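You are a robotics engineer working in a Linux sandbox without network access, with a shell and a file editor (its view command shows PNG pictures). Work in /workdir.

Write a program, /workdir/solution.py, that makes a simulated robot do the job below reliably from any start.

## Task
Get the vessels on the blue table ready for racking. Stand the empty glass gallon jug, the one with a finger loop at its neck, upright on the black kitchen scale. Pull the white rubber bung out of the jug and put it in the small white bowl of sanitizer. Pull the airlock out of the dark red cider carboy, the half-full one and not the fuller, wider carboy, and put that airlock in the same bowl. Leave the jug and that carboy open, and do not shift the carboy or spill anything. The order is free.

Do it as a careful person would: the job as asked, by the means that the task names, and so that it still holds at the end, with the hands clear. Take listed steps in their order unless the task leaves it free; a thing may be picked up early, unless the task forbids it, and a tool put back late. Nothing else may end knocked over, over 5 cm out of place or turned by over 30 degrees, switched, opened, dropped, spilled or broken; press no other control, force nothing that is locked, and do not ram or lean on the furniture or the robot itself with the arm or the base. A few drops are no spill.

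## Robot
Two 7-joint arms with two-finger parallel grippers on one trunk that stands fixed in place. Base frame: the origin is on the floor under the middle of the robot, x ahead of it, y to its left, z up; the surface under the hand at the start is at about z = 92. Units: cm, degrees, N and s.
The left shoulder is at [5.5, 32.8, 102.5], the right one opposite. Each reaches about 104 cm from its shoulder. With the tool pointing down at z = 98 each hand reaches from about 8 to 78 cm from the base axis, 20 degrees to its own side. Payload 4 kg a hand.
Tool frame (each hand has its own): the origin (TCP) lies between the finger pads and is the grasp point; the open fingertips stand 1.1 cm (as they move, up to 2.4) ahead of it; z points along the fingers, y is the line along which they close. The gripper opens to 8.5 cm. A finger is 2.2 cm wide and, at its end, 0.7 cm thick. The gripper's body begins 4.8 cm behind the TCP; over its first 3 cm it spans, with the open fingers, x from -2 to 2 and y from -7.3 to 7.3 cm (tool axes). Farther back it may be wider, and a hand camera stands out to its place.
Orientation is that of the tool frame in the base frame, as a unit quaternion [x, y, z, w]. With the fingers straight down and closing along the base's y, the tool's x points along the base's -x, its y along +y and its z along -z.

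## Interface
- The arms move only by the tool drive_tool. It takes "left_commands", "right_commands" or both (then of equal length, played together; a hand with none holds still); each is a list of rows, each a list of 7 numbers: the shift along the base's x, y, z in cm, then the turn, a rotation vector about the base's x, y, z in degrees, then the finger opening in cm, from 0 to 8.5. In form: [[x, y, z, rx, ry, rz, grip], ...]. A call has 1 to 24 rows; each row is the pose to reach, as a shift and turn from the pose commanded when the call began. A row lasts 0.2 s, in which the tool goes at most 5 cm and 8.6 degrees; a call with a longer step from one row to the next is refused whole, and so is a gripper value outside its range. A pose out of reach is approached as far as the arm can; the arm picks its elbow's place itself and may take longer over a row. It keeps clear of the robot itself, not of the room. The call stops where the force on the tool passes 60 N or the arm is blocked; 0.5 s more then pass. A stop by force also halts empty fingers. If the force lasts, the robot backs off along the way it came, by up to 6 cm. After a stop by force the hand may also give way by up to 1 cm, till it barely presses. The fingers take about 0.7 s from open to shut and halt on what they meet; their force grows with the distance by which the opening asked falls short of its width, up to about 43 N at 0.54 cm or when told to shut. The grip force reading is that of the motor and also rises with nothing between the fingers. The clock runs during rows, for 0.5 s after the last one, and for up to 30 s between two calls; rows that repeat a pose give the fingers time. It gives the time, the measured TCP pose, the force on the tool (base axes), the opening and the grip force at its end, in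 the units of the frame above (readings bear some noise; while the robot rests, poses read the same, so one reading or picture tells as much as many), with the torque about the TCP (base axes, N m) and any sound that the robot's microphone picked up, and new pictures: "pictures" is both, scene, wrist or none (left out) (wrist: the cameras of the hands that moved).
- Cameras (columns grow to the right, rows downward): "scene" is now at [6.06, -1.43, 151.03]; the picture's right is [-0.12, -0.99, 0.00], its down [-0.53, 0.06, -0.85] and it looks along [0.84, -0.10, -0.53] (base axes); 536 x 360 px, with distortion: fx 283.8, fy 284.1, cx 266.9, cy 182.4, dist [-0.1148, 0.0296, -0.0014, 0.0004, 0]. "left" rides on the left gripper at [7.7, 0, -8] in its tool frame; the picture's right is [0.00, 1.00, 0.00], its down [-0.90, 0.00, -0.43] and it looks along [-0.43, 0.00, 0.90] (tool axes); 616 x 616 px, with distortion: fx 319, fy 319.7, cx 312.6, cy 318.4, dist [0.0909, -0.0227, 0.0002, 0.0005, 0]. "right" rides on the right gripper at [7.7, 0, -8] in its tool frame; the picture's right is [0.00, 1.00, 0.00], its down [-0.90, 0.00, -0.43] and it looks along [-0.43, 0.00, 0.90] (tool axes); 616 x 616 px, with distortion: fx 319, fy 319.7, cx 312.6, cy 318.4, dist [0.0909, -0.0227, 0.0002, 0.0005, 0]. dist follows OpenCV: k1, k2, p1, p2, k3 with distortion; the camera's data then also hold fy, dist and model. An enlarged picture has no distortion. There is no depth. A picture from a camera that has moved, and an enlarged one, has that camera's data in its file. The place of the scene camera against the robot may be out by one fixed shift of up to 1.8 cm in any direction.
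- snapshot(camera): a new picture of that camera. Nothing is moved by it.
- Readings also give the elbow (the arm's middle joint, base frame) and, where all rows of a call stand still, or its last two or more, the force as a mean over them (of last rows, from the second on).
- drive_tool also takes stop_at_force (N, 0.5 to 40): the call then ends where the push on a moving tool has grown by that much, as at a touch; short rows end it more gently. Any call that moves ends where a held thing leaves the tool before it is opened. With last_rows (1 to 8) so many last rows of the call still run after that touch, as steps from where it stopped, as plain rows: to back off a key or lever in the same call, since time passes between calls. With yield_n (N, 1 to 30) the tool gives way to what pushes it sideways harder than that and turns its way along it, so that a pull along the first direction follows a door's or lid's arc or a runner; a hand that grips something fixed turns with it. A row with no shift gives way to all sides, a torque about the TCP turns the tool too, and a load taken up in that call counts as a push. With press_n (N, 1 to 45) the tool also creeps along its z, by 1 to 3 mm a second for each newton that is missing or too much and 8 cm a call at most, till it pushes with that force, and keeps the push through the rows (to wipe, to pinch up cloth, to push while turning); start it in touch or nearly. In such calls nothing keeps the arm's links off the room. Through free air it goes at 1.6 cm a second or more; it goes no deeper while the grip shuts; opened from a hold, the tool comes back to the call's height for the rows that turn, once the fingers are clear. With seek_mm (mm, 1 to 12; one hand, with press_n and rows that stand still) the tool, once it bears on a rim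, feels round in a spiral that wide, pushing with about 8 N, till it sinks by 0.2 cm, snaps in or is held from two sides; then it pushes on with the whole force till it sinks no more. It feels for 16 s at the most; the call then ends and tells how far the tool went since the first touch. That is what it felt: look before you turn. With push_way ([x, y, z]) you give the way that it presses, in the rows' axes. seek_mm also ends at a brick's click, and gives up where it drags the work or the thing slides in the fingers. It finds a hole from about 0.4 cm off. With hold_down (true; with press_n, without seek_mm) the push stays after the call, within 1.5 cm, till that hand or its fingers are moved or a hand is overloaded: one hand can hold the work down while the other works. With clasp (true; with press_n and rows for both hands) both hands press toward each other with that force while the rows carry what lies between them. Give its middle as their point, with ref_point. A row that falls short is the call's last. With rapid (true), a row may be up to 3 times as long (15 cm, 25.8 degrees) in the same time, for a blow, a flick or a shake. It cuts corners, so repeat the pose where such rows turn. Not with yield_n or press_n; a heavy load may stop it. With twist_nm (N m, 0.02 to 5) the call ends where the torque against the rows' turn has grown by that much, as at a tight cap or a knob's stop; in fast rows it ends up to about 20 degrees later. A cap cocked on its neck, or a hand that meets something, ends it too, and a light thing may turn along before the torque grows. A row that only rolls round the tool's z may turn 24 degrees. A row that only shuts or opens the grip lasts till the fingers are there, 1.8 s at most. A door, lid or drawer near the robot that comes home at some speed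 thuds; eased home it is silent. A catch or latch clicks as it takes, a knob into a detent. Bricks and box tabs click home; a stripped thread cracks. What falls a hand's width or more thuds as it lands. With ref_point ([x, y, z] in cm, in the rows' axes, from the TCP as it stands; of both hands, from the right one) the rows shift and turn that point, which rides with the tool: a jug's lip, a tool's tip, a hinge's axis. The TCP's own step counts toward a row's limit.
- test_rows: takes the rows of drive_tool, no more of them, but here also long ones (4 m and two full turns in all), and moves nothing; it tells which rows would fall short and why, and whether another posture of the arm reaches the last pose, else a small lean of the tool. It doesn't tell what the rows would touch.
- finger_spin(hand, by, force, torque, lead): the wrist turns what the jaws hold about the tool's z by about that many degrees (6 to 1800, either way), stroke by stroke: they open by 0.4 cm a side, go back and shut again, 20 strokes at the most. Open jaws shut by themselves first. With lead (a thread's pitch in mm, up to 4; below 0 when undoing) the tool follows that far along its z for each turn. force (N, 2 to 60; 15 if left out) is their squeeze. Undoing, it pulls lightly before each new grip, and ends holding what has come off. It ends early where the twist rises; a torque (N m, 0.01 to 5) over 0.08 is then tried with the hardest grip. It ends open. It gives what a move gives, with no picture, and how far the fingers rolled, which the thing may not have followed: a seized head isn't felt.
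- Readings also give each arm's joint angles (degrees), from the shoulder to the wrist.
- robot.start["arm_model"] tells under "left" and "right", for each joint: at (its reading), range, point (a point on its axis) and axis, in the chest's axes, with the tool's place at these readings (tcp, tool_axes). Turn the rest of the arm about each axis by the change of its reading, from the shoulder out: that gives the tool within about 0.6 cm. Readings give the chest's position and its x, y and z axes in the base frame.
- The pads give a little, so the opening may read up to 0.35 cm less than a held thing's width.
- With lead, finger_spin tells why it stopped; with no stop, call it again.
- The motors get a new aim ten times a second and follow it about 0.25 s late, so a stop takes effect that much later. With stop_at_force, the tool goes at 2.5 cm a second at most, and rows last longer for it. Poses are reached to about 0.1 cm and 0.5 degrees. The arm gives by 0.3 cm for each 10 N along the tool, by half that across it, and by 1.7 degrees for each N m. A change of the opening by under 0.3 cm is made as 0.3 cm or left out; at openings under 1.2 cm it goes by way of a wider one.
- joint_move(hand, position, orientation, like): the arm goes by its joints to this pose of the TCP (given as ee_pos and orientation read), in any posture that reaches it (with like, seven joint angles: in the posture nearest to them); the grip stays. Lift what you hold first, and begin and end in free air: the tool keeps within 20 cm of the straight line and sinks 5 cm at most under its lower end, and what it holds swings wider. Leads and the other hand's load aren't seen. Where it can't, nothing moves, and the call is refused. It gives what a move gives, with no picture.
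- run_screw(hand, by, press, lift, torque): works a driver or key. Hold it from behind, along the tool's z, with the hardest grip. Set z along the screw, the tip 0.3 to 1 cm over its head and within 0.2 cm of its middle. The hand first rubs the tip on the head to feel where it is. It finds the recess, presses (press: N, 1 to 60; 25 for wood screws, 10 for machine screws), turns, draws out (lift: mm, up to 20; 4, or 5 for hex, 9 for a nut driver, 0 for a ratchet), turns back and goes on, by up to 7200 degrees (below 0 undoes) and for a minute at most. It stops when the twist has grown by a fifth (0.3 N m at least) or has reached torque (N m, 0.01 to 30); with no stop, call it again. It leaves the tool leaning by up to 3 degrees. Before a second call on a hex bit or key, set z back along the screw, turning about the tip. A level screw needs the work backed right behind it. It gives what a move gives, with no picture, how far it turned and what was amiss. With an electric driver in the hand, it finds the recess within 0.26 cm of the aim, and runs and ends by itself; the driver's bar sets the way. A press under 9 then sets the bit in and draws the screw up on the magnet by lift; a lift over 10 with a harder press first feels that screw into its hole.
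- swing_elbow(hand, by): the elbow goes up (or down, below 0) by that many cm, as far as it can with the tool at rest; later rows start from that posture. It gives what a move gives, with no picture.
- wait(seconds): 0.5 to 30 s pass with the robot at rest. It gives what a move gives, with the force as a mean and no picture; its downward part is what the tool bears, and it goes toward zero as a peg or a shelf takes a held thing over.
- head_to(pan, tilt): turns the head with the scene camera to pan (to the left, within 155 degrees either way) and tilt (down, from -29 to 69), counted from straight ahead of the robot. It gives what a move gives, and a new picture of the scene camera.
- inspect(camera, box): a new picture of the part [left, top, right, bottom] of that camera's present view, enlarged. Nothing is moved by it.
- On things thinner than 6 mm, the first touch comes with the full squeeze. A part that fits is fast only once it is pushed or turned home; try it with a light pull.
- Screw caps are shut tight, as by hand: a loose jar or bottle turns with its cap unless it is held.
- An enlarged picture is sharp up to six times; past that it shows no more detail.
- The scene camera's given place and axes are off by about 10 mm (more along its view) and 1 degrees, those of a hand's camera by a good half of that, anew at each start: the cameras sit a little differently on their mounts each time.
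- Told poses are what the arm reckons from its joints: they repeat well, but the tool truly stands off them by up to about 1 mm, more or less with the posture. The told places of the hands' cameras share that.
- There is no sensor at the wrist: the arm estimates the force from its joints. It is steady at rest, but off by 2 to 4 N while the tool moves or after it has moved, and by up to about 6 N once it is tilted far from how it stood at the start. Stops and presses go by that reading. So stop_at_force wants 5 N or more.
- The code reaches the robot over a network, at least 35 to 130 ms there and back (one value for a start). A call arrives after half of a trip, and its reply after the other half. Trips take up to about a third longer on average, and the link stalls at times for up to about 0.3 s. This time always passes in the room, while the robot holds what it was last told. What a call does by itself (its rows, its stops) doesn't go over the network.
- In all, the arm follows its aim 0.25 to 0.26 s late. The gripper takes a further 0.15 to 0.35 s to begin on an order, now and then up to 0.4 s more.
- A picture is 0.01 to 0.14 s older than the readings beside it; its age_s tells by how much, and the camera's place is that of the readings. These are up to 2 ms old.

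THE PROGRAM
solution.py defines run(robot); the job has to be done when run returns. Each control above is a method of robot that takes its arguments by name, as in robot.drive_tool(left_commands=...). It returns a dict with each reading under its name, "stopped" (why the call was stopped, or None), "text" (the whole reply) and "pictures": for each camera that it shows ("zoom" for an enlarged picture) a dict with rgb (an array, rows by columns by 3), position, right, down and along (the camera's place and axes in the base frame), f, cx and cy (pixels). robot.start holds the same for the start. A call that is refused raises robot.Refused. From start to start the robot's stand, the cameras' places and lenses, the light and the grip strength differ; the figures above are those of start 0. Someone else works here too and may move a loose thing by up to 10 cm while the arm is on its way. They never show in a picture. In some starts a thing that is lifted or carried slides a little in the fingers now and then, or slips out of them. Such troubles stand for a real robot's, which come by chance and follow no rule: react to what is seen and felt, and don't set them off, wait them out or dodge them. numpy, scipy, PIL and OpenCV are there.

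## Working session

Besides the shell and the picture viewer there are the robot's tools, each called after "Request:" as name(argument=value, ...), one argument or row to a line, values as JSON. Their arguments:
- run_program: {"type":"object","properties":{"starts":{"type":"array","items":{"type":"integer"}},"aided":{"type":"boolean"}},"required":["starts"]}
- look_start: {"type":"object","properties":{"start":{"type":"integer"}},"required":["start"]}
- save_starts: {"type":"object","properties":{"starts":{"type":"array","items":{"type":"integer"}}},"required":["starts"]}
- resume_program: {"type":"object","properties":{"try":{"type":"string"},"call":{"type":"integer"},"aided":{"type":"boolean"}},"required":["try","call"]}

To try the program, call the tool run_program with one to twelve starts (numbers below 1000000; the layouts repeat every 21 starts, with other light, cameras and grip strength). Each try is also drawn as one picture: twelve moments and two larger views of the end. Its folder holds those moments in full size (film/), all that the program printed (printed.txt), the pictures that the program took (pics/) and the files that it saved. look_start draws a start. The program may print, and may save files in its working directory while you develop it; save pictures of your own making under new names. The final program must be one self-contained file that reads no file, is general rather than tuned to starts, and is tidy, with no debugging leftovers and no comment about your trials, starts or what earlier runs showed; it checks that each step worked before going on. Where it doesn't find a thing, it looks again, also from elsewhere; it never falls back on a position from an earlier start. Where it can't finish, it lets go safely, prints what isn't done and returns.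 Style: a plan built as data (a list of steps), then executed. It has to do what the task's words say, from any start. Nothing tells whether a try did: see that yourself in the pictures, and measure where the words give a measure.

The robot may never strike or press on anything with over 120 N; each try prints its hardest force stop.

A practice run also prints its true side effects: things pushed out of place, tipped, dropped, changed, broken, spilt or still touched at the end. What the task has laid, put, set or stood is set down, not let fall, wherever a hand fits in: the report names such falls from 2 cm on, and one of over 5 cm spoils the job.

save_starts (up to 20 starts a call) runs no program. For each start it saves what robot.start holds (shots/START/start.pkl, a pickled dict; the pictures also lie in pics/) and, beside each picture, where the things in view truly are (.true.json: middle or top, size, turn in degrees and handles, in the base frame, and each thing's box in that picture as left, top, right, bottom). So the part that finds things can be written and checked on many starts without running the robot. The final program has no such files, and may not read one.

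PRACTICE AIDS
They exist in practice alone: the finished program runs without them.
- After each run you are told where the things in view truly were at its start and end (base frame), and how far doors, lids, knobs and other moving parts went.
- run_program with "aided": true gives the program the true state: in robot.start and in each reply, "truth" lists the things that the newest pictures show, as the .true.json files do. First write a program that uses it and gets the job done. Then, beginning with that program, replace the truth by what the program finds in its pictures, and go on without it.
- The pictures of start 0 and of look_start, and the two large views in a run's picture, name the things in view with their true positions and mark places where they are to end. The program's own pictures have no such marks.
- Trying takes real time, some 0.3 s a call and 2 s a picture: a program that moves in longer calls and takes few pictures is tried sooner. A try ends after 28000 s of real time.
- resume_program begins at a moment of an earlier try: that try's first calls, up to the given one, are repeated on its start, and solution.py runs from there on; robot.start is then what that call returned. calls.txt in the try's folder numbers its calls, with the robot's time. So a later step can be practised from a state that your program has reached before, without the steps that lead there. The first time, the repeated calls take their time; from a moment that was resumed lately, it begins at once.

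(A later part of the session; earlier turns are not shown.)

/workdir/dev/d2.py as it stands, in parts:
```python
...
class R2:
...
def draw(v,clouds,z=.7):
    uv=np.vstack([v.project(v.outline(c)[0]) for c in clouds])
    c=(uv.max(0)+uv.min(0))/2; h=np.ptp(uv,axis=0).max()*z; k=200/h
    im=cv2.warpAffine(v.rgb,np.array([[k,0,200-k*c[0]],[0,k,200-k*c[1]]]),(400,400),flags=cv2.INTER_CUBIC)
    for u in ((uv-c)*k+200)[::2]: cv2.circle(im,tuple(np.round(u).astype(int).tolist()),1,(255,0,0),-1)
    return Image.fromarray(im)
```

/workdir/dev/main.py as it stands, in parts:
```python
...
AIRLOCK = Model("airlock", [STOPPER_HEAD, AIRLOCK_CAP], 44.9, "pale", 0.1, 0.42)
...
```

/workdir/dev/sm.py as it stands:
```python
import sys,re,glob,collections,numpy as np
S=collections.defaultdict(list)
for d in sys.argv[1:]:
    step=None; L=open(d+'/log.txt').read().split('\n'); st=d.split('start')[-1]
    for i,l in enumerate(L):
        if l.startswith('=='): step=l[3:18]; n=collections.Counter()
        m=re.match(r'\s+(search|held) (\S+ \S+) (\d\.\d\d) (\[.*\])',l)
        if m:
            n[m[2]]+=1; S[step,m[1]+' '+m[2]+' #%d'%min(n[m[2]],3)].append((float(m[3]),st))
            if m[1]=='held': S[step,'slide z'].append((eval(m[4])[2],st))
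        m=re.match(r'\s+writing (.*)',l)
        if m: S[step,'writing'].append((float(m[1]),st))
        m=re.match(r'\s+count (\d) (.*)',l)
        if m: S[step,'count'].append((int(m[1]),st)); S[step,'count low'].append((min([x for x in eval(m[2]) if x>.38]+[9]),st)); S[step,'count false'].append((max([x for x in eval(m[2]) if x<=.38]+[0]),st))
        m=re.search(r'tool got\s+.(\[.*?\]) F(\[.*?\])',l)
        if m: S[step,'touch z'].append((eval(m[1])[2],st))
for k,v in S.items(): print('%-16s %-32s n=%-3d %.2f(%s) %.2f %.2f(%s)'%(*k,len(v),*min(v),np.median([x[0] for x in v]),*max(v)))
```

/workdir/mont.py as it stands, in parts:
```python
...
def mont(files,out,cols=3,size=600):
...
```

Request:
run_program(
  starts=[31,32,33,34,35,36,37,38,39,40,41,42],
)

```text
start 31: the program ran to its end; ended at 143 s after 96 calls; force stops 0; side effects: none; picture: runs/015_start31/film.png
truly, at the start (base frame, cm): gallon jug with bung middle [53.0, -32.0, 107.2], turned 90.0 degrees; kitchen scale pan top [47.2, 22.0, 93.8], turned 90.0 degrees; red cider carboy middle [76.7, -5.9, 113.4], turned 94.0 degrees; airlock middle [76.7, -5.9, 139.6], turned 94.0 degrees; weighing bowl middle [49.0, -5.0, 95.4], turned 90.0 degrees; rubber bung middle [53.0, -32.0, 122.9], turned 90.0 degrees; kitchen scale middle [49.0, 22.0, 92.9], turned 90.0 degrees; kitchen scale tare button middle [57.6, 27.5, 93.9], slid to -0.0 (shut 0.0, open 0.2); clear hose middle [56.6, 59.1, 92.6]; hose end middle [66.7, 12.7, 92.6], turned 155.0 degrees
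truly, at the end (base frame, cm): gallon jug with bung middle [47.2, 21.9, 109.0], turned 118.0 degrees; kitchen scale pan top [47.2, 22.0, 93.8], turned 90.0 degrees; red cider carboy middle [76.7, -5.9, 113.4], turned 94.0 degrees; airlock middle [50.6, -5.8, 97.8], turned 97.0 degrees; weighing bowl middle [49.0, -5.0, 95.4], turned 90.0 degrees; clear hose middle [56.6, 59.1, 92.6]
truly, parts that move: kitchen scale tare button slides from 0 (shut) to 2 (open) mm: -0 at the start, -0 to -0 on the way, -0 at the end
Done: the jug stands on the scale; the bung and the airlock are in the bowl.

start 32: the program ran to its end; ended at 150 s after 95 calls; force stops 0; side effects: none; picture: runs/015_start32/film.png
truly, at the start (base frame, cm): gallon jug with bung middle [53.0, -27.0, 107.2], turned 90.0 degrees; kitchen scale pan top [47.2, 27.0, 93.8], turned 90.0 degrees; red cider carboy middle [76.7, -0.9, 113.4], turned 94.0 degrees; airlock middle [76.7, -0.9, 139.6], turned 94.0 degrees; weighing bowl middle [49.0, 0.0, 95.4], turned 90.0 degrees; rubber bung middle [53.0, -27.0, 122.9], turned 90.0 degrees; kitchen scale middle [49.0, 27.0, 92.9], turned 90.0 degrees; kitchen scale tare button middle [57.6, 32.5, 93.9], slid to -0.0 (shut 0.0, open 0.2); hose end middle [66.7, 17.7, 92.6], turned 155.0 degrees; clear hose middle [56.6, 64.1, 92.6]
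truly, at the end (base frame, cm): gallon jug with bung middle [46.8, 26.7, 109.0], turned 117.0 degrees; kitchen scale pan top [47.2, 27.0, 93.8], turned 90.0 degrees; red cider carboy middle [76.7, -0.9, 113.4], turned 94.0 degrees; airlock middle [50.6, -0.7, 97.8], turned 92.0 degrees; weighing bowl middle [49.0, 0.1, 95.4], turned 89.0 degrees; kitchen scale tare button middle [57.6, 32.5, 93.9], slid to -0.0 (shut 0.0, open 0.2)
truly, parts that move: kitchen scale tare button slides from 0 (shut) to 2 (open) mm: -0 at the start, -0 to -0 on the way, -0 at the end
Done: the jug stands on the scale; the bung and the airlock are in the bowl.

start 33: the program ran to its end; ended at 145 s after 96 calls; force stops 0; side effects: none; picture: runs/015_start33/film.png
truly, at the start (base frame, cm): gallon jug with bung middle [53.0, -32.0, 107.2], turned 90.0 degrees; kitchen scale pan top [47.2, 22.0, 93.8], turned 90.0 degrees; red cider carboy middle [76.7, -5.9, 113.4], turned 94.0 degrees; airlock middle [76.7, -5.9, 139.6], turned 94.0 degrees; weighing bowl middle [49.0, -5.0, 95.4], turned 90.0 degrees; rubber bung middle [53.0, -32.0, 122.9], turned 90.0 degrees; kitchen scale middle [49.0, 22.0, 92.9], turned 90.0 degrees; kitchen scale tare button middle [57.6, 27.5, 93.9], slid to -0.0 (shut 0.0, open 0.2); clear hose middle [56.6, 59.1, 92.6]; hose end middle [66.7, 12.7, 92.6], turned 155.0 degrees
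truly, at the end (base frame, cm): gallon jug with bung middle [47.7, 20.7, 109.0], turned 116.0 degrees; kitchen scale pan top [47.2, 22.0, 93.8], turned 90.0 degrees; red cider carboy middle [76.7, -5.9, 113.4], turned 94.0 degrees; airlock middle [50.8, -5.7, 97.8], turned 96.0 degrees; weighing bowl middle [49.0, -4.9, 95.4], turned 90.0 degrees; clear hose middle [56.6, 59.1, 92.6]
truly, parts that move: kitchen scale tare button slides from 0 (shut) to 2 (open) mm: -0 at the start, -0 to -0 on the way, -0 at the end
Done: the jug stands on the scale; the bung and the airlock are in the bowl.

start 34: the program ran to its end; ended at 150 s after 95 calls; force stops 0; side effects: none; picture: runs/015_start34/film.png
truly, at the start (base frame, cm): gallon jug with bung middle [53.0, -27.0, 107.2], turned 90.0 degrees; kitchen scale pan top [47.2, 27.0, 93.8], turned 90.0 degrees; red cider carboy middle [76.7, -0.9, 113.4], turned 94.0 degrees; airlock middle [76.7, -0.9, 139.6], turned 94.0 degrees; weighing bowl middle [49.0, 0.0, 95.4], turned 90.0 degrees; rubber bung middle [53.0, -27.0, 122.9], turned 90.0 degrees; kitchen scale middle [49.0, 27.0, 92.9], turned 90.0 degrees; kitchen scale tare button middle [57.6, 32.5, 93.9], slid to -0.0 (shut 0.0, open 0.2); hose end middle [66.7, 17.7, 92.6], turned 155.0 degrees; clear hose middle [56.6, 64.1, 92.6]
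truly, at the end (base frame, cm): gallon jug with bung middle [46.7, 26.6, 109.0], turned 116.0 degrees; kitchen scale pan top [47.2, 27.0, 93.8], turned 90.0 degrees; red cider carboy middle [76.7, -0.9, 113.4], turned 94.0 degrees; airlock middle [50.6, -0.8, 97.8], turned 99.0 degrees; weighing bowl middle [49.0, 0.0, 95.4], turned 90.0 degrees; kitchen scale tare button middle [57.6, 32.5, 93.9], slid to -0.0 (shut 0.0, open 0.2)
truly, parts that move: kitchen scale tare button slides from 0 (shut) to 2 (open) mm: -0 at the start, -0 to -0 on the way, -0 at the end
Done: the jug stands on the scale; the bung and the airlock are in the bowl.

start 35: the program ran to its end; ended at 151 s after 96 calls; force stops 0; side effects: none; picture: runs/015_start35/film.png
truly, at the start (base frame, cm): gallon jug with bung middle [53.0, -27.0, 107.2], turned 90.0 degrees; kitchen scale pan top [47.2, 27.0, 93.8], turned 90.0 degrees; red cider carboy middle [76.7, -0.9, 113.4], turned 94.0 degrees; airlock middle [76.7, -0.9, 139.6], turned 94.0 degrees; weighing bowl middle [49.0, 0.0, 95.4], turned 90.0 degrees; rubber bung middle [53.0, -27.0, 122.9], turned 90.0 degrees; kitchen scale middle [49.0, 27.0, 92.9], turned 90.0 degrees; kitchen scale tare button middle [57.6, 32.5, 93.9], slid to -0.0 (shut 0.0, open 0.2); hose end middle [66.7, 17.7, 92.6], turned 155.0 degrees; clear hose middle [56.6, 64.1, 92.6]
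truly, at the end (base frame, cm): gallon jug with bung middle [47.7, 26.8, 109.0], turned 120.0 degrees; kitchen scale pan top [47.2, 27.0, 93.8], turned 90.0 degrees; red cider carboy middle [76.7, -0.9, 113.4], turned 94.0 degrees; airlock middle [50.5, -0.9, 97.9], turned 100.0 degrees; weighing bowl middle [49.0, 0.0, 95.4], turned 90.0 degrees; kitchen scale tare button middle [57.6, 32.5, 93.9], slid to -0.0 (shut 0.0, open 0.2)
truly, parts that move: kitchen scale tare button slides from 0 (shut) to 2 (open) mm: -0 at the start, -0 to -0 on the way, -0 at the end
Done: the jug stands on the scale; the bung and the airlock are in the bowl.

start 36: the program ran to its end; ended at 148 s after 94 calls; force stops 0; side effects: none; picture: runs/015_start36/film.png
truly, at the start (base frame, cm): gallon jug with bung middle [53.0, -27.0, 107.2], turned 90.0 degrees; kitchen scale pan top [47.2, 27.0, 93.8], turned 90.0 degrees; red cider carboy middle [76.7, -0.9, 113.4], turned 94.0 degrees; airlock middle [76.7, -0.9, 139.6], turned 94.0 degrees; weighing bowl middle [49.0, 0.0, 95.4], turned 90.0 degrees; rubber bung middle [53.0, -27.0, 122.9], turned 90.0 degrees; kitchen scale middle [49.0, 27.0, 92.9], turned 90.0 degrees; kitchen scale tare button middle [57.6, 32.5, 93.9], slid to -0.0 (shut 0.0, open 0.2); hose end middle [66.7, 17.7, 92.6], turned 155.0 degrees; clear hose middle [56.6, 64.1, 92.6]
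truly, at the end (base frame, cm): gallon jug with bung middle [47.4, 26.7, 109.0], turned 115.0 degrees; kitchen scale pan top [47.2, 27.0, 93.8], turned 90.0 degrees; red cider carboy middle [76.7, -0.9, 113.4], turned 94.0 degrees; airlock middle [50.5, -0.9, 97.9], turned 99.0 degrees; weighing bowl middle [49.0, 0.0, 95.4], turned 90.0 degrees; kitchen scale tare button middle [57.6, 32.5, 93.9], slid to -0.0 (shut 0.0, open 0.2)
truly, parts that move: kitchen scale tare button slides from 0 (shut) to 2 (open) mm: -0 at the start, -0 to -0 on the way, -0 at the end
Done: the jug stands on the scale; the bung and the airlock are in the bowl.

start 37: the program ran to its end; ended at 152 s after 96 calls; force stops 0; side effects: none; picture: runs/015_start37/film.png
truly, at the start (base frame, cm): gallon jug with bung middle [53.0, -27.0, 107.2], turned 90.0 degrees; kitchen scale pan top [47.2, 27.0, 93.8], turned 90.0 degrees; red cider carboy middle [76.7, -0.9, 113.4], turned 94.0 degrees; airlock middle [76.7, -0.9, 139.6], turned 94.0 degrees; weighing bowl middle [49.0, 0.0, 95.4], turned 90.0 degrees; rubber bung middle [53.0, -27.0, 122.9], turned 90.0 degrees; kitchen scale middle [49.0, 27.0, 92.9], turned 90.0 degrees; kitchen scale tare button middle [57.6, 32.5, 93.9], slid to -0.0 (shut 0.0, open 0.2); hose end middle [66.7, 17.7, 92.6], turned 155.0 degrees; clear hose middle [56.6, 64.1, 92.6]
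truly, at the end (base frame, cm): gallon jug with bung middle [46.9, 26.8, 109.0], turned 120.0 degrees; kitchen scale pan top [47.2, 27.0, 93.8], turned 90.0 degrees; red cider carboy middle [76.7, -0.9, 113.4], turned 94.0 degrees; airlock middle [50.6, -0.8, 97.8], turned 99.0 degrees; weighing bowl middle [49.0, 0.0, 95.4], turned 90.0 degrees; kitchen scale tare button middle [57.6, 32.5, 93.9], slid to -0.0 (shut 0.0, open 0.2)
truly, parts that move: kitchen scale tare button slides from 0 (shut) to 2 (open) mm: -0 at the start, -0 to -0 on the way, -0 at the end
Done: the jug stands on the scale; the bung and the airlock are in the bowl.

start 38: the program ran to its end; ended at 157 s after 96 calls; force stops 0; side effects: none; picture: runs/015_start38/film.png
truly, at the start (base frame, cm): gallon jug with bung middle [53.0, -27.0, 107.2], turned 90.0 degrees; kitchen scale pan top [47.2, 27.0, 93.8], turned 90.0 degrees; red cider carboy middle [76.7, -0.9, 113.4], turned 94.0 degrees; airlock middle [76.7, -0.9, 139.6], turned 94.0 degrees; weighing bowl middle [49.0, 0.0, 95.4], turned 90.0 degrees; rubber bung middle [53.0, -27.0, 122.9], turned 90.0 degrees; kitchen scale middle [49.0, 27.0, 92.9], turned 90.0 degrees; kitchen scale tare button middle [57.6, 32.5, 93.9], slid to -0.0 (shut 0.0, open 0.2); hose end middle [66.7, 17.7, 92.6], turned 155.0 degrees; clear hose middle [56.6, 64.1, 92.6]
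truly, at the end (base frame, cm): gallon jug with bung middle [47.0, 27.3, 109.0], turned 116.0 degrees; kitchen scale pan top [47.2, 27.0, 93.8], turned 90.0 degrees; red cider carboy middle [76.7, -0.9, 113.4], turned 94.0 degrees; airlock middle [50.5, -0.7, 97.8], turned 105.0 degrees; weighing bowl middle [48.9, 0.1, 95.4], turned 88.0 degrees; kitchen scale tare button middle [57.6, 32.5, 93.9], slid to -0.0 (shut 0.0, open 0.2)
truly, parts that move: kitchen scale tare button slides from 0 (shut) to 2 (open) mm: -0 at the start, -0 to -0 on the way, -0 at the end
Done: the jug stands on the scale; the bung and the airlock are in the bowl.

start 39: the program ran to its end; ended at 152 s after 99 calls; force stops 0; side effects: none; picture: runs/015_start39/film.png
truly, at the start (base frame, cm): gallon jug with bung middle [53.0, -27.0, 107.2], turned 90.0 degrees; kitchen scale pan top [47.2, 27.0, 93.8], turned 90.0 degrees; red cider carboy middle [76.7, -0.9, 113.4], turned 94.0 degrees; airlock middle [76.7, -0.9, 139.6], turned 94.0 degrees; weighing bowl middle [49.0, 0.0, 95.4], turned 90.0 degrees; rubber bung middle [53.0, -27.0, 122.9], turned 90.0 degrees; kitchen scale middle [49.0, 27.0, 92.9], turned 90.0 degrees; kitchen scale tare button middle [57.6, 32.5, 93.9], slid to -0.0 (shut 0.0, open 0.2); hose end middle [66.7, 17.7, 92.6], turned 155.0 degrees; clear hose middle [56.6, 64.1, 92.6]
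truly, at the end (base frame, cm): gallon jug with bung middle [47.9, 26.9, 109.0], turned 120.0 degrees; kitchen scale pan top [47.2, 27.0, 93.8], turned 90.0 degrees; red cider carboy middle [76.7, -0.9, 113.4], turned 94.0 degrees; airlock middle [50.5, -0.8, 97.8], turned 106.0 degrees; weighing bowl middle [49.0, 0.0, 95.4], turned 90.0 degrees; kitchen scale tare button middle [57.6, 32.5, 93.9], slid to -0.0 (shut 0.0, open 0.2)
truly, parts that move: kitchen scale tare button slides from 0 (shut) to 2 (open) mm: -0 at the start, -0 to -0 on the way, -0 at the end
Done: the jug stands on the scale; the bung and the airlock are in the bowl.

start 40: the program ran to its end; ended at 154 s after 96 calls; force stops 0; side effects: none; picture: runs/015_start40/film.png
truly, at the start (base frame, cm): gallon jug with bung middle [53.0, -27.0, 107.2], turned 90.0 degrees; kitchen scale pan top [47.2, 27.0, 93.8], turned 90.0 degrees; red cider carboy middle [76.7, -0.9, 113.4], turned 94.0 degrees; airlock middle [76.7, -0.9, 139.6], turned 94.0 degrees; weighing bowl middle [49.0, 0.0, 95.4], turned 90.0 degrees; rubber bung middle [53.0, -27.0, 122.9], turned 90.0 degrees; kitchen scale middle [49.0, 27.0, 92.9], turned 90.0 degrees; kitchen scale tare button middle [57.6, 32.5, 93.9], slid to -0.0 (shut 0.0, open 0.2); hose end middle [66.7, 17.7, 92.6], turned 155.0 degrees; clear hose middle [56.6, 64.1, 92.6]
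truly, at the end (base frame, cm): gallon jug with bung middle [47.2, 26.7, 109.0], turned 119.0 degrees; kitchen scale pan top [47.2, 27.0, 93.8], turned 90.0 degrees; red cider carboy middle [76.7, -0.9, 113.4], turned 94.0 degrees; airlock middle [51.3, -0.8, 97.8], turned 112.0 degrees; weighing bowl middle [49.0, 0.1, 95.4], turned 89.0 degrees; kitchen scale tare button middle [57.6, 32.5, 93.9], slid to -0.0 (shut 0.0, open 0.2)
truly, parts that move: kitchen scale tare button slides from 0 (shut) to 2 (open) mm: -0 at the start, -0 to -0 on the way, -0 at the end
Done: the jug stands on the scale; the bung and the airlock are in the bowl.

start 41: the program ran to its end; ended at 170 s after 103 calls; force stops 0; side effects: none; picture: runs/015_start41/film.png
truly, at the start (base frame, cm): gallon jug with bung middle [53.0, -27.0, 107.2], turned 90.0 degrees; kitchen scale pan top [47.2, 27.0, 93.8], turned 90.0 degrees; red cider carboy middle [76.7, -0.9, 113.4], turned 94.0 degrees; airlock middle [76.7, -0.9, 139.6], turned 94.0 degrees; weighing bowl middle [49.0, 0.0, 95.4], turned 90.0 degrees; rubber bung middle [53.0, -27.0, 122.9], turned 90.0 degrees; kitchen scale middle [49.0, 27.0, 92.9], turned 90.0 degrees; kitchen scale tare button middle [57.6, 32.5, 93.9], slid to -0.0 (shut 0.0, open 0.2); hose end middle [66.7, 17.7, 92.6], turned 155.0 degrees; clear hose middle [56.6, 64.1, 92.6]
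truly, at the end (base frame, cm): gallon jug with bung middle [47.1, 27.0, 109.0], turned 117.0 degrees; kitchen scale pan top [47.2, 27.0, 93.8], turned 90.0 degrees; red cider carboy middle [76.7, -0.9, 113.4], turned 94.0 degrees; airlock middle [50.6, -1.1, 97.9], turned 98.0 degrees; weighing bowl middle [48.9, 0.0, 95.4], turned 89.0 degrees; kitchen scale tare button middle [57.6, 32.5, 93.9], slid to -0.0 (shut 0.0, open 0.2)
truly, parts that move: kitchen scale tare button slides from 0 (shut) to 2 (open) mm: -0 at the start, -0 to -0 on the way, -0 at the end
Could not yet pull the airlock out of the carboy: the airlock is not where it was expected.
Done: the jug stands on the scale; the bung and the airlock are in the bowl.

start 42: the program ran to its end; ended at 146 s after 97 calls; force stops 0; side effects: none; picture: runs/015_start42/film.png
truly, at the start (base frame, cm): gallon jug with bung middle [48.0, -32.0, 107.2], turned 90.0 degrees; kitchen scale pan top [42.2, 22.0, 93.8], turned 90.0 degrees; red cider carboy middle [71.7, -5.9, 113.4], turned 94.0 degrees; airlock middle [71.7, -5.9, 139.6], turned 94.0 degrees; weighing bowl middle [44.0, -5.0, 95.4], turned 90.0 degrees; rubber bung middle [48.0, -32.0, 122.9], turned 90.0 degrees; kitchen scale middle [44.0, 22.0, 92.9], turned 90.0 degrees; kitchen scale tare button middle [52.6, 27.5, 93.9], slid to -0.0 (shut 0.0, open 0.2); clear hose middle [51.6, 59.1, 92.6]
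truly, at the end (base frame, cm): gallon jug with bung middle [42.0, 22.4, 109.0], turned 118.0 degrees; kitchen scale pan top [42.2, 22.0, 93.8], turned 90.0 degrees; red cider carboy middle [71.7, -5.9, 113.4], turned 94.0 degrees; airlock middle [45.7, -5.9, 97.8], turned 98.0 degrees; weighing bowl middle [44.0, -5.0, 95.4], turned 89.0 degrees; clear hose middle [51.6, 59.1, 92.6]
truly, parts that move: kitchen scale tare button slides from 0 (shut) to 2 (open) mm: -0 at the start, -0 to -0 on the way, -0 at the end
Done: the jug stands on the scale; the bung and the airlock are in the bowl.
```

```bash
cd /workdir && cp dev/main.py dev/main_v1.py; python3 dev/sm.py runs/015*; sed -n '/== pull the air/,/== put/p' runs/015_start41/log.txt | grep -v -e snaps | sed -E 's/ F\[[^]]*\]//g; s/drive +//'| cut -c1-110 | head -16; cd dev; python3 - <<'EOF'
from d2 import *
r=R2('/workdir/runs/015_start41'); ims=[]
for i in(1,2,4,5):
    v=r.v('pull the air',i); ims.append(draw(v,[p+[76.7,-.9,136.9] for p in AIRLOCK.parts],.6))
r=R2('/workdir/runs/015_start40')
ims+=[Image.fromarray(r.v(k,i).rgb[80:600,60:560]) for k,i in(('pull the air',-1),('put the air',0),('put the air',1),('put the air',-1))]
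mont(ims,'/workdir/pics/m.png',4,330)
EOF
```

```text
find the cider   search half-full_carboy 1 #1     n=12  0.72(39) 0.82 0.89(36)
find the bowl    search bowl 1 #1                 n=12  0.77(39) 0.87 0.90(38)
find the scale   search scale 1 #1                n=12  0.78(38) 0.89 0.91(42)
find the scale   search scale 1 #2                n=12  0.71(38) 0.84 0.93(33)
take the jug by  search jug's_bung 2 #1           n=12  0.93(42) 0.96 0.98(32)
take the jug by  search jug's_bung 1 #1           n=12  0.97(36) 0.98 0.99(34)
take the jug by  search jug's_bung 1 #2           n=12  0.95(36) 0.96 0.98(34)
lift the jug     held right jug's_bung #1         n=12  0.84(32) 0.86 0.88(40)
lift the jug     slide z                          n=24  -0.36(39) 0.01 0.08(36)
lift the jug     held right jug's_bung #2         n=12  0.89(32) 0.91 0.93(41)
stand the jug o  search scale 1 #1                n=12  0.72(38) 0.85 0.93(33)
stand the jug o  held right jug's_bung #1         n=12  0.89(32) 0.91 0.93(41)
stand the jug o  slide z                          n=36  -1.41(39) -0.15 0.04(36)
stand the jug o  search scale 1 #2                n=12  0.75(38) 0.82 0.89(33)
stand the jug o  held right jug's_bung #2         n=12  0.86(39) 0.91 0.93(41)
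stand the jug o  touch z                          n=12  121.86(41) 122.03 122.97(39)
stand the jug o  held right jug's_bung #3         n=12  0.79(39) 0.92 0.95(36)
pull the bung o  search jug's_bung 1 #1           n=12  0.95(42) 0.99 1.00(37)
pull the bung o  held left jug's_bung #1          n=12  0.69(37) 0.77 0.87(41)
pull the bung o  slide z                          n=12  -1.70(39) -1.02 -0.04(40)
put the bung in  search bowl 1 #1                 n=12  0.71(41) 0.82 0.96(38)
put the bung in  search bowl 1 #2                 n=12  0.76(42) 0.81 0.87(38)
put the bung in  touch z                          n=12  96.65(33) 96.91 97.03(41)
put the bung in  search bowl 1 #3                 n=12  0.93(42) 0.95 0.96(39)
put the bung in  count                            n=12  1.00(31) 1.00 1.00(42)
put the bung in  count low                        n=12  0.96(35) 0.97 0.98(42)
put the bung in  count false                      n=12  0.11(37) 0.15 0.17(41)
pull the airloc  search half-full_carboy 1 #1     n=12  0.73(39) 0.82 0.89(36)
pull the airloc  search airlock 1 #1              n=12  0.63(41) 0.72 0.81(32)
pull the airloc  search airlock 1 #2              n=12  0.42(41) 0.60 0.68(33)
pull the airloc  held right airlock #1            n=12  0.41(36) 0.50 0.54(33)
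pull the airloc  slide z                          n=12  -0.31(42) -0.15 0.01(41)
put the airlock  search bowl 1 #1                 n=12  0.61(36) 0.66 0.67(38)
put the airlock  search bowl 1 #2                 n=12  0.48(36) 0.55 0.61(38)
put the airlock  touch z                          n=12  98.54(39) 98.69 98.86(32)
put the airlock  search bowl 1 #3                 n=12  0.84(40) 0.93 0.95(39)
put the airlock  count                            n=12  2.00(31) 2.00 2.00(42)
put the airlock  count low                        n=12  0.75(36) 0.81 0.84(34)
put the airlock  count false                      n=12  0.28(39) 0.33 0.35(42)
see that the sc  search scale 1 #1                n=12  0.73(41) 0.81 0.86(33)
see that the sc  search scale 1 #2                n=12  0.73(41) 0.81 0.85(37)
see that the sc  writing                          n=12  4.80(38) 4.90 5.00(40)
pull the airloc  search half-full_carboy 1 #2     n=1   0.75(41) 0.75 0.75(41)
pull the airloc  search airlock 1 #3              n=2   0.44(41) 0.53 0.62(41)
== pull the airlock out of the carboy
#66 t=112.3 head_   
   search half-full_carboy 1 0.75 [79.1, -2.9, 92.0] 0
#67 t=115.7 r[65.33,-17.3,143.04] w8.47 q[-45,18,-55,65,-42,49,57]
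   search airlock 1 0.63 [76.38, -1.55, 136.9] 0
#69 t=118.3 r[69.47,-5.16,142.23] w8.47 q[7,13,-19,66,-4,26,8]
   search airlock 1 0.42 [76.24, -1.0, 136.9] 0
#71 t=120.7 wait   
#72 t=122.5 r[60.96,-9.6,144.69] w8.47 q[-3,0,-21,76,-21,30,20]
#73 t=125.5 r[44.95,-48.06,134.04] w8.47 q[-34,9,31,68,-62,109,86]
#74 t=126.6 head_   
   search half-full_carboy 1 0.75 [79.1, -2.9, 92.0] 0
#75 t=129.5 r[61.93,-12.83,143.01] w8.47 q[0,0,-9,79,-40,33,40]
   search airlock 1 0.62 [76.1, -1.44, 136.9] 0
#77 t=131.1 r[69.22,-4.96,142.27] w8.47 q[14,12,-9,68,-13,25,15]
   search airlock 1 0.44 [76.26, -1.03, 136.9] 0
```

View /workdir/pics/m.png

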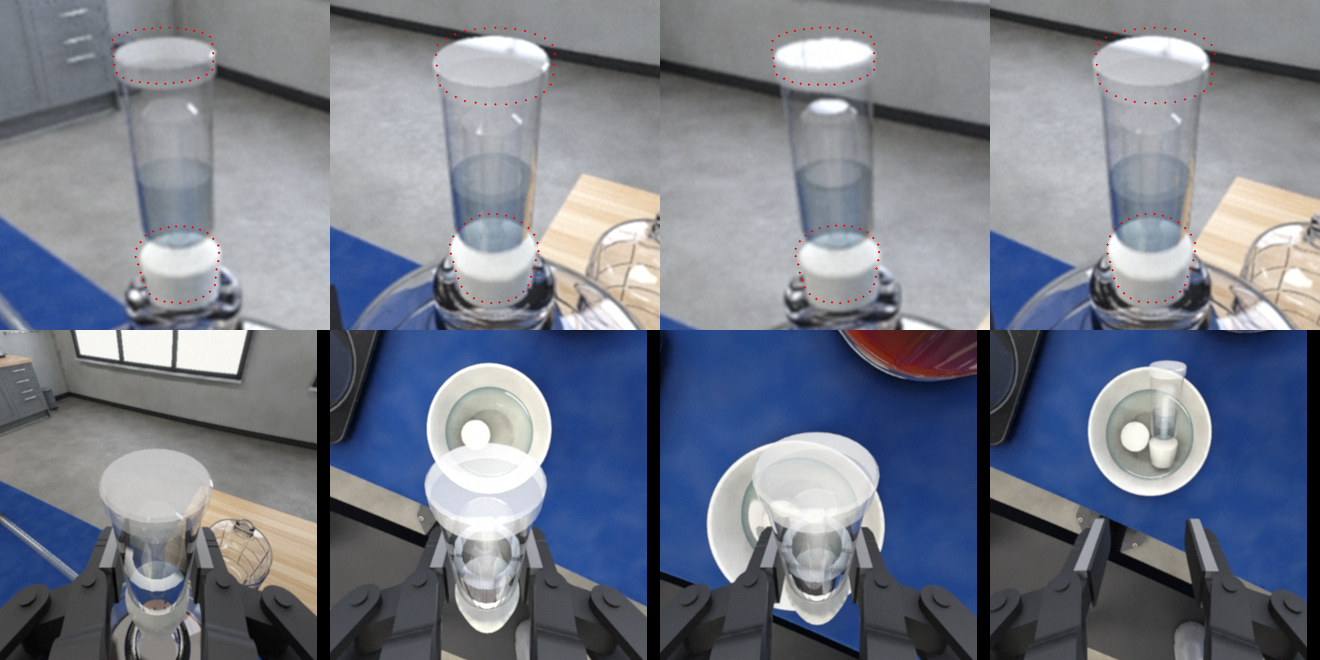

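```bash
cd /workdir && sed -n 1,450p dev/main.py
```

```text
"""Get the vessels on the blue table ready for racking.

The right hand stands the jug on the scale and steadies it while the left hand pulls the bung
and sets it in the bowl. The right hand then lays the cider carboy's airlock beside the bung.
Things are found by fitting the outlines of simple solids to the pictures.
Units are cm, degrees and N, in the base frame. The list of steps, PLAN, is at the end.
"""
from dataclasses import dataclass
from itertools import cycle, product
from math import ceil
from typing import Callable, NamedTuple, Optional

import cv2
import numpy as np
from numpy.linalg import norm
from scipy.spatial.transform import Rotation

UP = np.array([0.0, 0.0, 1.0])
TABLE = 92.0
TRAVEL_HEIGHT = TABLE + 42
WORKSPACE = (60, 0)
WORKSPACE_REACH = (32, 72)
ATTEMPTS = 5

NECK_BELOW_TOP = 4.5    # from the top of the seated bung down to where the jug is held
NECK_WIDTH = 4.35
ALLOWED_SLIDE = 0.7
RIM_CLEARANCE = 4.0     # under the carried jug, over the bowl
CARBOY_BERTH = 24.0     # between the axes of the carried jug and the carboy
ARM_GIVE = 0.06         # cm for each N of vertical load on a level hand

HEAD_LOOKOUTS = [(0, 35), (35, 35), (-35, 35)]                  # pan, tilt
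HAND_LOOKOUTS = [(45, 48, -40), (40, 38, -15), (42, 48, -65)]   # x, y, yaw; mirrored on the right
AIRLOCK_LOOKOUTS = [46, 30, 15]                                 # yaw

RIGHT_SHOULDER = np.array([5.5, -32.8, 102.5])
ELBOW_OUT = [-90, 35, -95, 60, -15, 100, 60]
# In the tool frame: the corners of an open finger's pad, and the outermost points of the hand.
PAD = np.array(list(product((-1.05, 1.05), (4.25, 4.88), (-2.65, 1.0))))
HAND_HULL = np.array([*product((-1, 1), (-4.2, 4.2), [1]), *product((-2, 2), (-7, 7), [-6]),
                      *product((-4, 10), (-3, 3), [-10]), *product((-4, 4), (-4, 4), [-24])])


class Setback(Exception):
    """A step did not work out."""


class Unseen(Setback):
    """The pictures do not show a thing."""


# ---------------------------------------------------------------- geometry

def level(vector):
    return np.array([vector[0], vector[1], 0.0])


def at_height(point, z):
    return level(point) + z * UP


def unit(vector):
    return vector / max(norm(vector), 1e-9)


def spin(yaw):
    return Rotation.from_euler("z", yaw, degrees=True)


def heading(yaw):
    return spin(yaw).apply([1.0, 0.0, 0.0])


def bearing(vector):
    return np.degrees(np.arctan2(vector[1], vector[0]))


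def pointing(yaw, pitch):
    """The tool's rotation with the fingers toward yaw, pitched down, and the camera on top."""
    return Rotation.from_euler("ZYZ", [yaw, 90 + pitch, 180], degrees=True)


def along(rotation):
    return rotation.apply([0.0, 0.0, 1.0])


def lathe(*profile):
    """Points on a round solid, from its (radius, z) profile."""
    angles = np.linspace(0, 2 * np.pi, 48, endpoint=False)
    return np.array([(r * np.cos(a), r * np.sin(a), z) for r, z in profile for a in angles])


def slab(length, width, corner, *heights):
    """Points on a plate with rounded corners."""
    rings = lathe(*[(corner, z) for z in heights])
    return rings + np.sign(rings) * [length / 2 - corner, width / 2 - corner, 0]


# ---------------------------------------------------------------- the things

@dataclass(frozen=True, eq=False)
class Model:
    """What a thing looks like."""
    name: str
    parts: list             # convex solids, as points round the thing's origin
    height: float           # of that origin over the table
    layer: str              # the layer of a View in which the thing stands out
    grain: float            # how closely the solids match it
    least_score: float
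    yaws: range = range(1)


# The bung and the airlock have their origin at the top of their white stopper.
STOPPER = lathe((1.8, 0), (2.0, -0.3), (1.55, -3.4))
STOPPER_HEAD = lathe((1.8, 0), (2.0, -0.3), (1.75, -2.1))
STOPPER_ANY_WAY_UP = lathe(*[(1.9 * np.cos(a), 1.9 * np.sin(a)) for a in np.linspace(-1.3, 1.3, 7)])
AIRLOCK_CAP = lathe((1.9, 8.8), (1.9, 7.9))
AIRLOCK_MIDDLE = 2.7
AIRLOCK_LYING = [Rotation.from_euler("y", 90, degrees=True).apply(part - AIRLOCK_MIDDLE * UP)
                 for part in (STOPPER, AIRLOCK_CAP)]

BUNG = Model("jug's bung", [STOPPER], 32.55, "pale", 0.1, 0.75)
AIRLOCK = Model("airlock", [STOPPER_HEAD, AIRLOCK_CAP], 44.9, "pale", 0.1, 0.42)
FALLEN_BUNG = Model("fallen bung", [STOPPER_ANY_WAY_UP], 1.8, "white", 0.25, 0.75)
FALLEN_AIRLOCK = Model("fallen airlock", AIRLOCK_LYING, 1.9, "pale", 0.25, 0.65, range(0, 360, 18))
SOAKING_STOPPER = Model("stopper", [STOPPER_ANY_WAY_UP], 3.8, "pale", 0.25, 0.42)
BOWL = Model("bowl", [lathe((7.5, -0.1), (6.8, -3), (4, -6.8))], 6.8, "white", 0.28, 0.42)
CARBOY = Model("half-full carboy", [lathe((10.6, 0.7), (11.4, 2.5), (11.4, 19.2))],
               0.0, "dark", 0.8, 0.4)
SCALE = Model("scale", [slab(22, 17, 2, -0.1, -1.5)], 1.8, "solid", 0.35, 0.5, range(0, 180, 18))
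DISPLAY = Model("scale's display", [slab(2.4, 6, 0.1, 0)], 1.8, "pale", 0.2, 0.6)
DISPLAY_OFFSET = 8.7    # along the scale, from its middle
PAN_OFFSET = -1.8
LOADED_WRITING = 4.3    # a weight in grams is written longer than this, a zero shorter


@dataclass(frozen=True, eq=False)
class Plug:
    """A thing that goes from a vessel's mouth into the bowl."""
    seated: Model
    fallen: Model
    width: float            # between the fingers
    middle: float           # height of its middle over its origin
    hold: np.ndarray        # the grasp point, from its origin
    laying: Rotation        # of the hand in the bowl
    spot: np.ndarray        # where its middle comes to rest, from the middle of the bowl's rim
    fallen_grasps: list     # rotations of the hand, for the fallen model at yaw 0


BUNG_GRASP = pointing(-50, 60)
AIRLOCK_GRASP = pointing(28, 14)
BUNG_PLUG = Plug(BUNG, FALLEN_BUNG, width=3.9, middle=-1.7,
                 hold=-0.2 * UP - 0.9 * along(BUNG_GRASP),
                 laying=pointing(-45, 66), spot=np.array([-0.8, 1.55, -4.0]),
                 fallen_grasps=[pointing(yaw, 85) for yaw in (0, 30, -30, 60, -60, 90, -90)])
AIRLOCK_PLUG = Plug(AIRLOCK, FALLEN_AIRLOCK, width=3.5, middle=AIRLOCK_MIDDLE, hold=3.4 * UP,
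                    laying=pointing(25, 74), spot=np.array([1.4, -1.4, -0.4]),
                    fallen_grasps=[pointing(0, 100)])


# ---------------------------------------------------------------- vision

class Sighting(NamedTuple):
    score: float
    place: np.ndarray
    yaw: float = 0.0


def best(sightings):
    return max(sightings, key=lambda sighting: sighting.score)


class View:
    """A picture and its camera. Its layers are high on a kind of thing and low around it."""

    def __init__(self, picture, correction=0.0):
        self.origin = np.asarray(picture["position"]) + correction
        self.axes = np.array([picture["right"], picture["down"], picture["along"]])
        self.focal = np.array([picture["f"], picture.get("fy", picture["f"])])
        self.centre = np.array([picture["cx"], picture["cy"]])
        self.k1, self.k2 = picture.get("dist", (0, 0))[:2]
        red, green, blue = cv2.split(cv2.GaussianBlur(np.float32(picture["rgb"]), (0, 0), 0.7))
        not_blue = 1 - np.clip(((blue - red) / (blue + red + 20) - 0.12) / 0.25, 0, 1)
        grey = np.minimum(np.minimum(red, green), blue)
        self.layers = {"solid": not_blue,
                       "white": not_blue * np.clip(grey / 110, 0, 1),
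                       "dark": not_blue * np.clip((110 - green) / 50, 0, 1),
                       "pale": 2.5 * np.log(grey + 30)}
        self.blurred = {}

    def project(self, points):
        local = (points - self.origin) @ self.axes.T
        xy = local[..., :2] / np.maximum(local[..., 2:], 0.1)
        r2 = np.minimum((xy ** 2).sum(-1, keepdims=True), 2.5)
        return xy * (1 + self.k1 * r2 + self.k2 * r2 ** 2) * self.focal + self.centre

    def sample(self, layer, pixels, blur):
        """The blurred layer at these pixels; NaN outside the picture."""
        blur = min(round(2 * blur) / 2, 12)
        if (layer, blur) not in self.blurred:
            self.blurred[layer, blur] = cv2.GaussianBlur(self.layers[layer], (0, 0), blur)
        return cv2.remap(self.blurred[layer, blur], np.float32(np.clip(pixels, -9, 9999)), None,
                         cv2.INTER_LINEAR, borderMode=cv2.BORDER_CONSTANT, borderValue=np.nan)

    def outline(self, solid, count=64):
        """Points of a convex solid spread along its silhouette, and the outward normals there."""
        pixels = self.project(solid)
        hull = cv2.convexHull(np.float32(pixels), returnPoints=False).ravel()
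        hull = np.append(hull, hull[0])
        edges = np.diff(pixels[hull], axis=0)
        lengths = norm(edges, axis=1) + 1e-9
        arc = np.append(0, np.cumsum(lengths))
        stops = (np.arange(count) + 0.5) / count * arc[-1]
        points = np.column_stack([np.interp(stops, arc, axis) for axis in solid[hull].T])
        normals = edges[:, ::-1] * [1, -1] / lengths[:, None]
        return points, normals[np.searchsorted(arc, stops) - 1]

    def contrast(self, layer, outline, shifts, gap):
        """For each shift of the outline, how clearly the layer falls off across it (up to 1)."""
        points, normals = outline
        gap = max(1.5, gap * self.focal[0] / norm(points.mean(0) - self.origin))
        pixels = self.project(points + shifts[:, None])
        inside = self.sample(layer, pixels - gap * normals, gap / 2)
        outside = self.sample(layer, pixels + gap * normals, gap / 2)
        return np.nan_to_num(np.tanh(2 * (inside - outside))).mean(1)


def grid(reach, step):
    counts = np.round(np.divide(reach, step))
    return step * np.array(list(product(*[np.arange(-n, n + 1) for n in counts])))


def climb(score, start, reach, grain, rounds=6):
    """The highest score within reach of the start and its place, on ever finer grids."""
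    place, step = np.array(start, float), 4 * grain
    for _ in range(rounds):
        shifts = grid(reach, step)
        scores = score(place, shifts, max(step, grain))
        place = place + shifts[scores.argmax()]
        reach, step = np.minimum(reach, 1.5 * step), step / 2
    return float(scores.max()), place


def fit(views, model, near, reach, yaw=0.0, rounds=6):
    """Where the model, turned by yaw, best matches all the views, close to a place."""
    parts = [spin(yaw).apply(part) for part in model.parts]

    def score(place, shifts, gap):
        return np.mean([view.contrast(model.layer, view.outline(part + place), shifts, gap)
                        for view in views for part in parts], axis=0)

    return Sighting(*climb(score, near, reach, model.grain, rounds), yaw)


def search(views, model, middle, reach):
    """The model's best match at any yaw, in a wide level area."""
    rough = [fit(views, model, middle + tile, (4, 4, 0), yaw, rounds=1)
             for tile in grid((*reach, 0), 8) for yaw in model.yaws]
    rough.sort(key=lambda sighting: -sighting.score)
    turns = range(-9, 10, 3) if len(model.yaws) > 1 else [0]
    return best(fit(views, model, guess.place, (2, 2, 0), guess.yaw + turn)
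                for guess in rough[:8] for turn in turns)


def measure_held(arm, model, expected):
    """Where an upright thing really is in the hand; it may have slid down."""
    view = arm.look()
    sighting = best(fit([view], model, expected - slide * UP, (1.2, 1.2, 0.8))
                    for slide in range(5))
    if sighting.score < 0.5 * model.least_score:
        raise Unseen(f"the {model.name} is not seen in the {arm.name} hand")
    return sighting.place


def count_stoppers(view, rim):
    """How many white stoppers lie in the bowl that has this middle of its rim."""
    model, places = SOAKING_STOPPER, []
    for offset in grid((3, 3, 0), 3):
        score, place, _ = fit([view], model, at_height(rim + offset, TABLE + model.height),
                              (1, 1, 0))
        new = all(norm(place - other) > 2.8 for other in places)
        if new and score >= model.least_score and norm(level(place - rim)) < 5.2:
            places.append(place)
    return len(places)


def writing_length(view, display):
    """From the first to the last dark stroke on the scale's display."""
    across, lengthwise = np.meshgrid(np.linspace(-0.5, 0.5, 7), np.linspace(-2.5, 2.5, 51))
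    points = np.stack([across, lengthwise, 0 * across], -1) @ spin(display.yaw).as_matrix().T
    paleness = view.sample("pale", view.project(display.place + points), 0.5)
    inked = lengthwise[paleness < paleness.max() - 0.5]
    return np.ptp(inked) if inked.size else 0.0


# ---------------------------------------------------------------- the robot

class Link:
    """The robot and its newest readings."""

    def __init__(self, robot):
        self.robot = robot
        self.readings = dict(robot.start)

    def call(self, control, **arguments):
        try:
            reply = getattr(self.robot, control)(**arguments)
        except self.robot.Refused as refusal:
            raise Setback(f"{control} was refused: {refusal}") from refusal
        self.readings.update(reply)
        return reply


class Arm:
    """One arm with its gripper and camera."""
    OPEN = 8.5
    MOST_ROWS = 24

    def __init__(self, link, name):
        self.link, self.name = link, name
        self.side = 1 if name == "left" else -1
        self.opening = self.OPEN
        self.held_width = 0.0
        self.taken_from = None      # the pose at which the held thing last stood by itself
        self.camera_error = np.zeros(3)
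        self.pad_views = [self.pad_view(link.readings["pictures"][name])]

    @property
    def position(self):
        return np.array(self.link.readings[f"{self.name}_ee_pos"])

    @property
    def rotation(self):
        return Rotation.from_quat(self.link.readings[f"{self.name}_orientation"])

    @property
    def load(self):
        """The downward force on the hand."""
        return -self.link.readings[f"{self.name}_force"][2]

    @property
    def width(self):
        return self.link.readings[f"{self.name}_width"]

    @property
    def holding(self):
        return self.held_width > 1.5

    # ---- camera

    def picture(self):
        return self.link.call("snapshot", camera=self.name)["pictures"][self.name]

    def look(self):
        return View(self.picture(), self.rotation.apply(self.camera_error))

    def lookout_pose(self, lookout=HAND_LOOKOUTS[0]):
        x, y, yaw = lookout
        return np.array([x, y * self.side, TRAVEL_HEIGHT]), pointing(yaw * self.side, 35)

    def pad_view(self, picture):
        """A view, the tool's rotation, and the free edges of both open finger pads."""
        view, edges = View(picture), []
        for side in (-1, 1):
            points, normals = view.outline(self.position + self.rotation.apply(PAD * [1, side, 1]))
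            x, _, z = self.rotation.inv().apply(points - self.position).T
            free = (z > 0.4) | ((x < -1) & (z > -1.5))
            edges.append((points[free], normals[free]))
        return view, self.rotation, edges

    def calibrate(self):
        """Measure how far the camera sits off its told place, by the pads against the table."""
        def score(error, shifts, gap):
            return np.max([[view.contrast("solid", edge, -rotation.apply(error + shifts), gap)
                            for edge in edges]
                           for view, rotation, edges in self.pad_views], axis=0).mean(0)

        for lookout in HAND_LOOKOUTS:
            self.move(*self.lookout_pose(lookout))
            self.pad_views.append(self.pad_view(self.picture()))
            quality, self.camera_error = climb(score, np.zeros(3), (2, 2, 2), 0.06)
            if quality > 0.45:
                return
        raise Unseen(f"the {self.name} camera does not show its finger pads")

    # ---- moves

    def rows(self, shift, count, turn=(0, 0, 0)):
        """The first of so many equal rows, as many as one call takes."""
        return [[*map(float, np.append(shift, turn) * (row + 1) / count), self.opening]
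                for row in range(min(count, self.MOST_ROWS))]

    def play(self, rows, **options):
        return self.link.call("drive_tool", **{f"{self.name}_commands": rows}, **options)

    def drive(self, rows, **options):
        """Play rows and make sure that nothing was lost; gives the reason if they were stopped."""
        held = self.holding
        stopped = self.play(rows, **options)["stopped"]
        self.feel()
        if held and not self.holding:
            raise Setback(f"the {self.name} hand lost what it held")
        return stopped

    def move(self, position, rotation=None, step=4.0):
        """Go straight to a pose, by so many cm a row, and make sure of having got there."""
        rotation = self.rotation if rotation is None else rotation
        for slack in (0.1, 1.0, 1.0, 1.0):
            shift = position - self.position
            turn = (rotation * self.rotation.inv()).as_rotvec(degrees=True)
            if norm(shift) < slack and norm(turn) < 4 * slack:
                return
            count = ceil(max(norm(shift) / step, norm(turn) / 8))
            stopped = self.drive(self.rows(shift, count, turn))
            if stopped:
                raise Setback(stopped)
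        raise Setback(f"the {self.name} hand does not reach {np.round(position)}")

    def swing(self, position, rotation):
        """Go to a pose in free air by the joints, ending with the elbow out."""
        self.link.call("joint_move", hand=self.name, position=position.tolist(),
                       orientation=rotation.as_quat().tolist(), like=ELBOW_OUT)
        if norm(position - self.position) > 1:
            raise Setback(f"the {self.name} arm was held up")

    def touch_down(self, distance, force):
        """Sink slowly until something pushes back with this force."""
        if not self.drive(self.rows(-distance * UP, ceil(distance / 0.3)), stop_at_force=force):
            raise Setback(f"the {self.name} hand felt nothing under it")

    def park(self):
        """Take the empty hand back along its fingers, up, and out to its own side."""
        position, rotation = self.lookout_pose()
        if abs(self.position[2] - TRAVEL_HEIGHT) > 2:
            self.move(self.position - 10 * along(self.rotation), step=2)
        self.opening = self.OPEN
        try:
            if self.position[2] < TRAVEL_HEIGHT - 3:
                self.move(at_height(self.position, TRAVEL_HEIGHT - 1),
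                          pointing(bearing(along(self.rotation)), 25))
            self.move(position, rotation)
        except Setback:
            if norm(level(position - self.position)) > 15:
                raise
            self.swing(position, rotation)

    # ---- fingers

    def set_opening(self, opening):
        self.opening = opening
```

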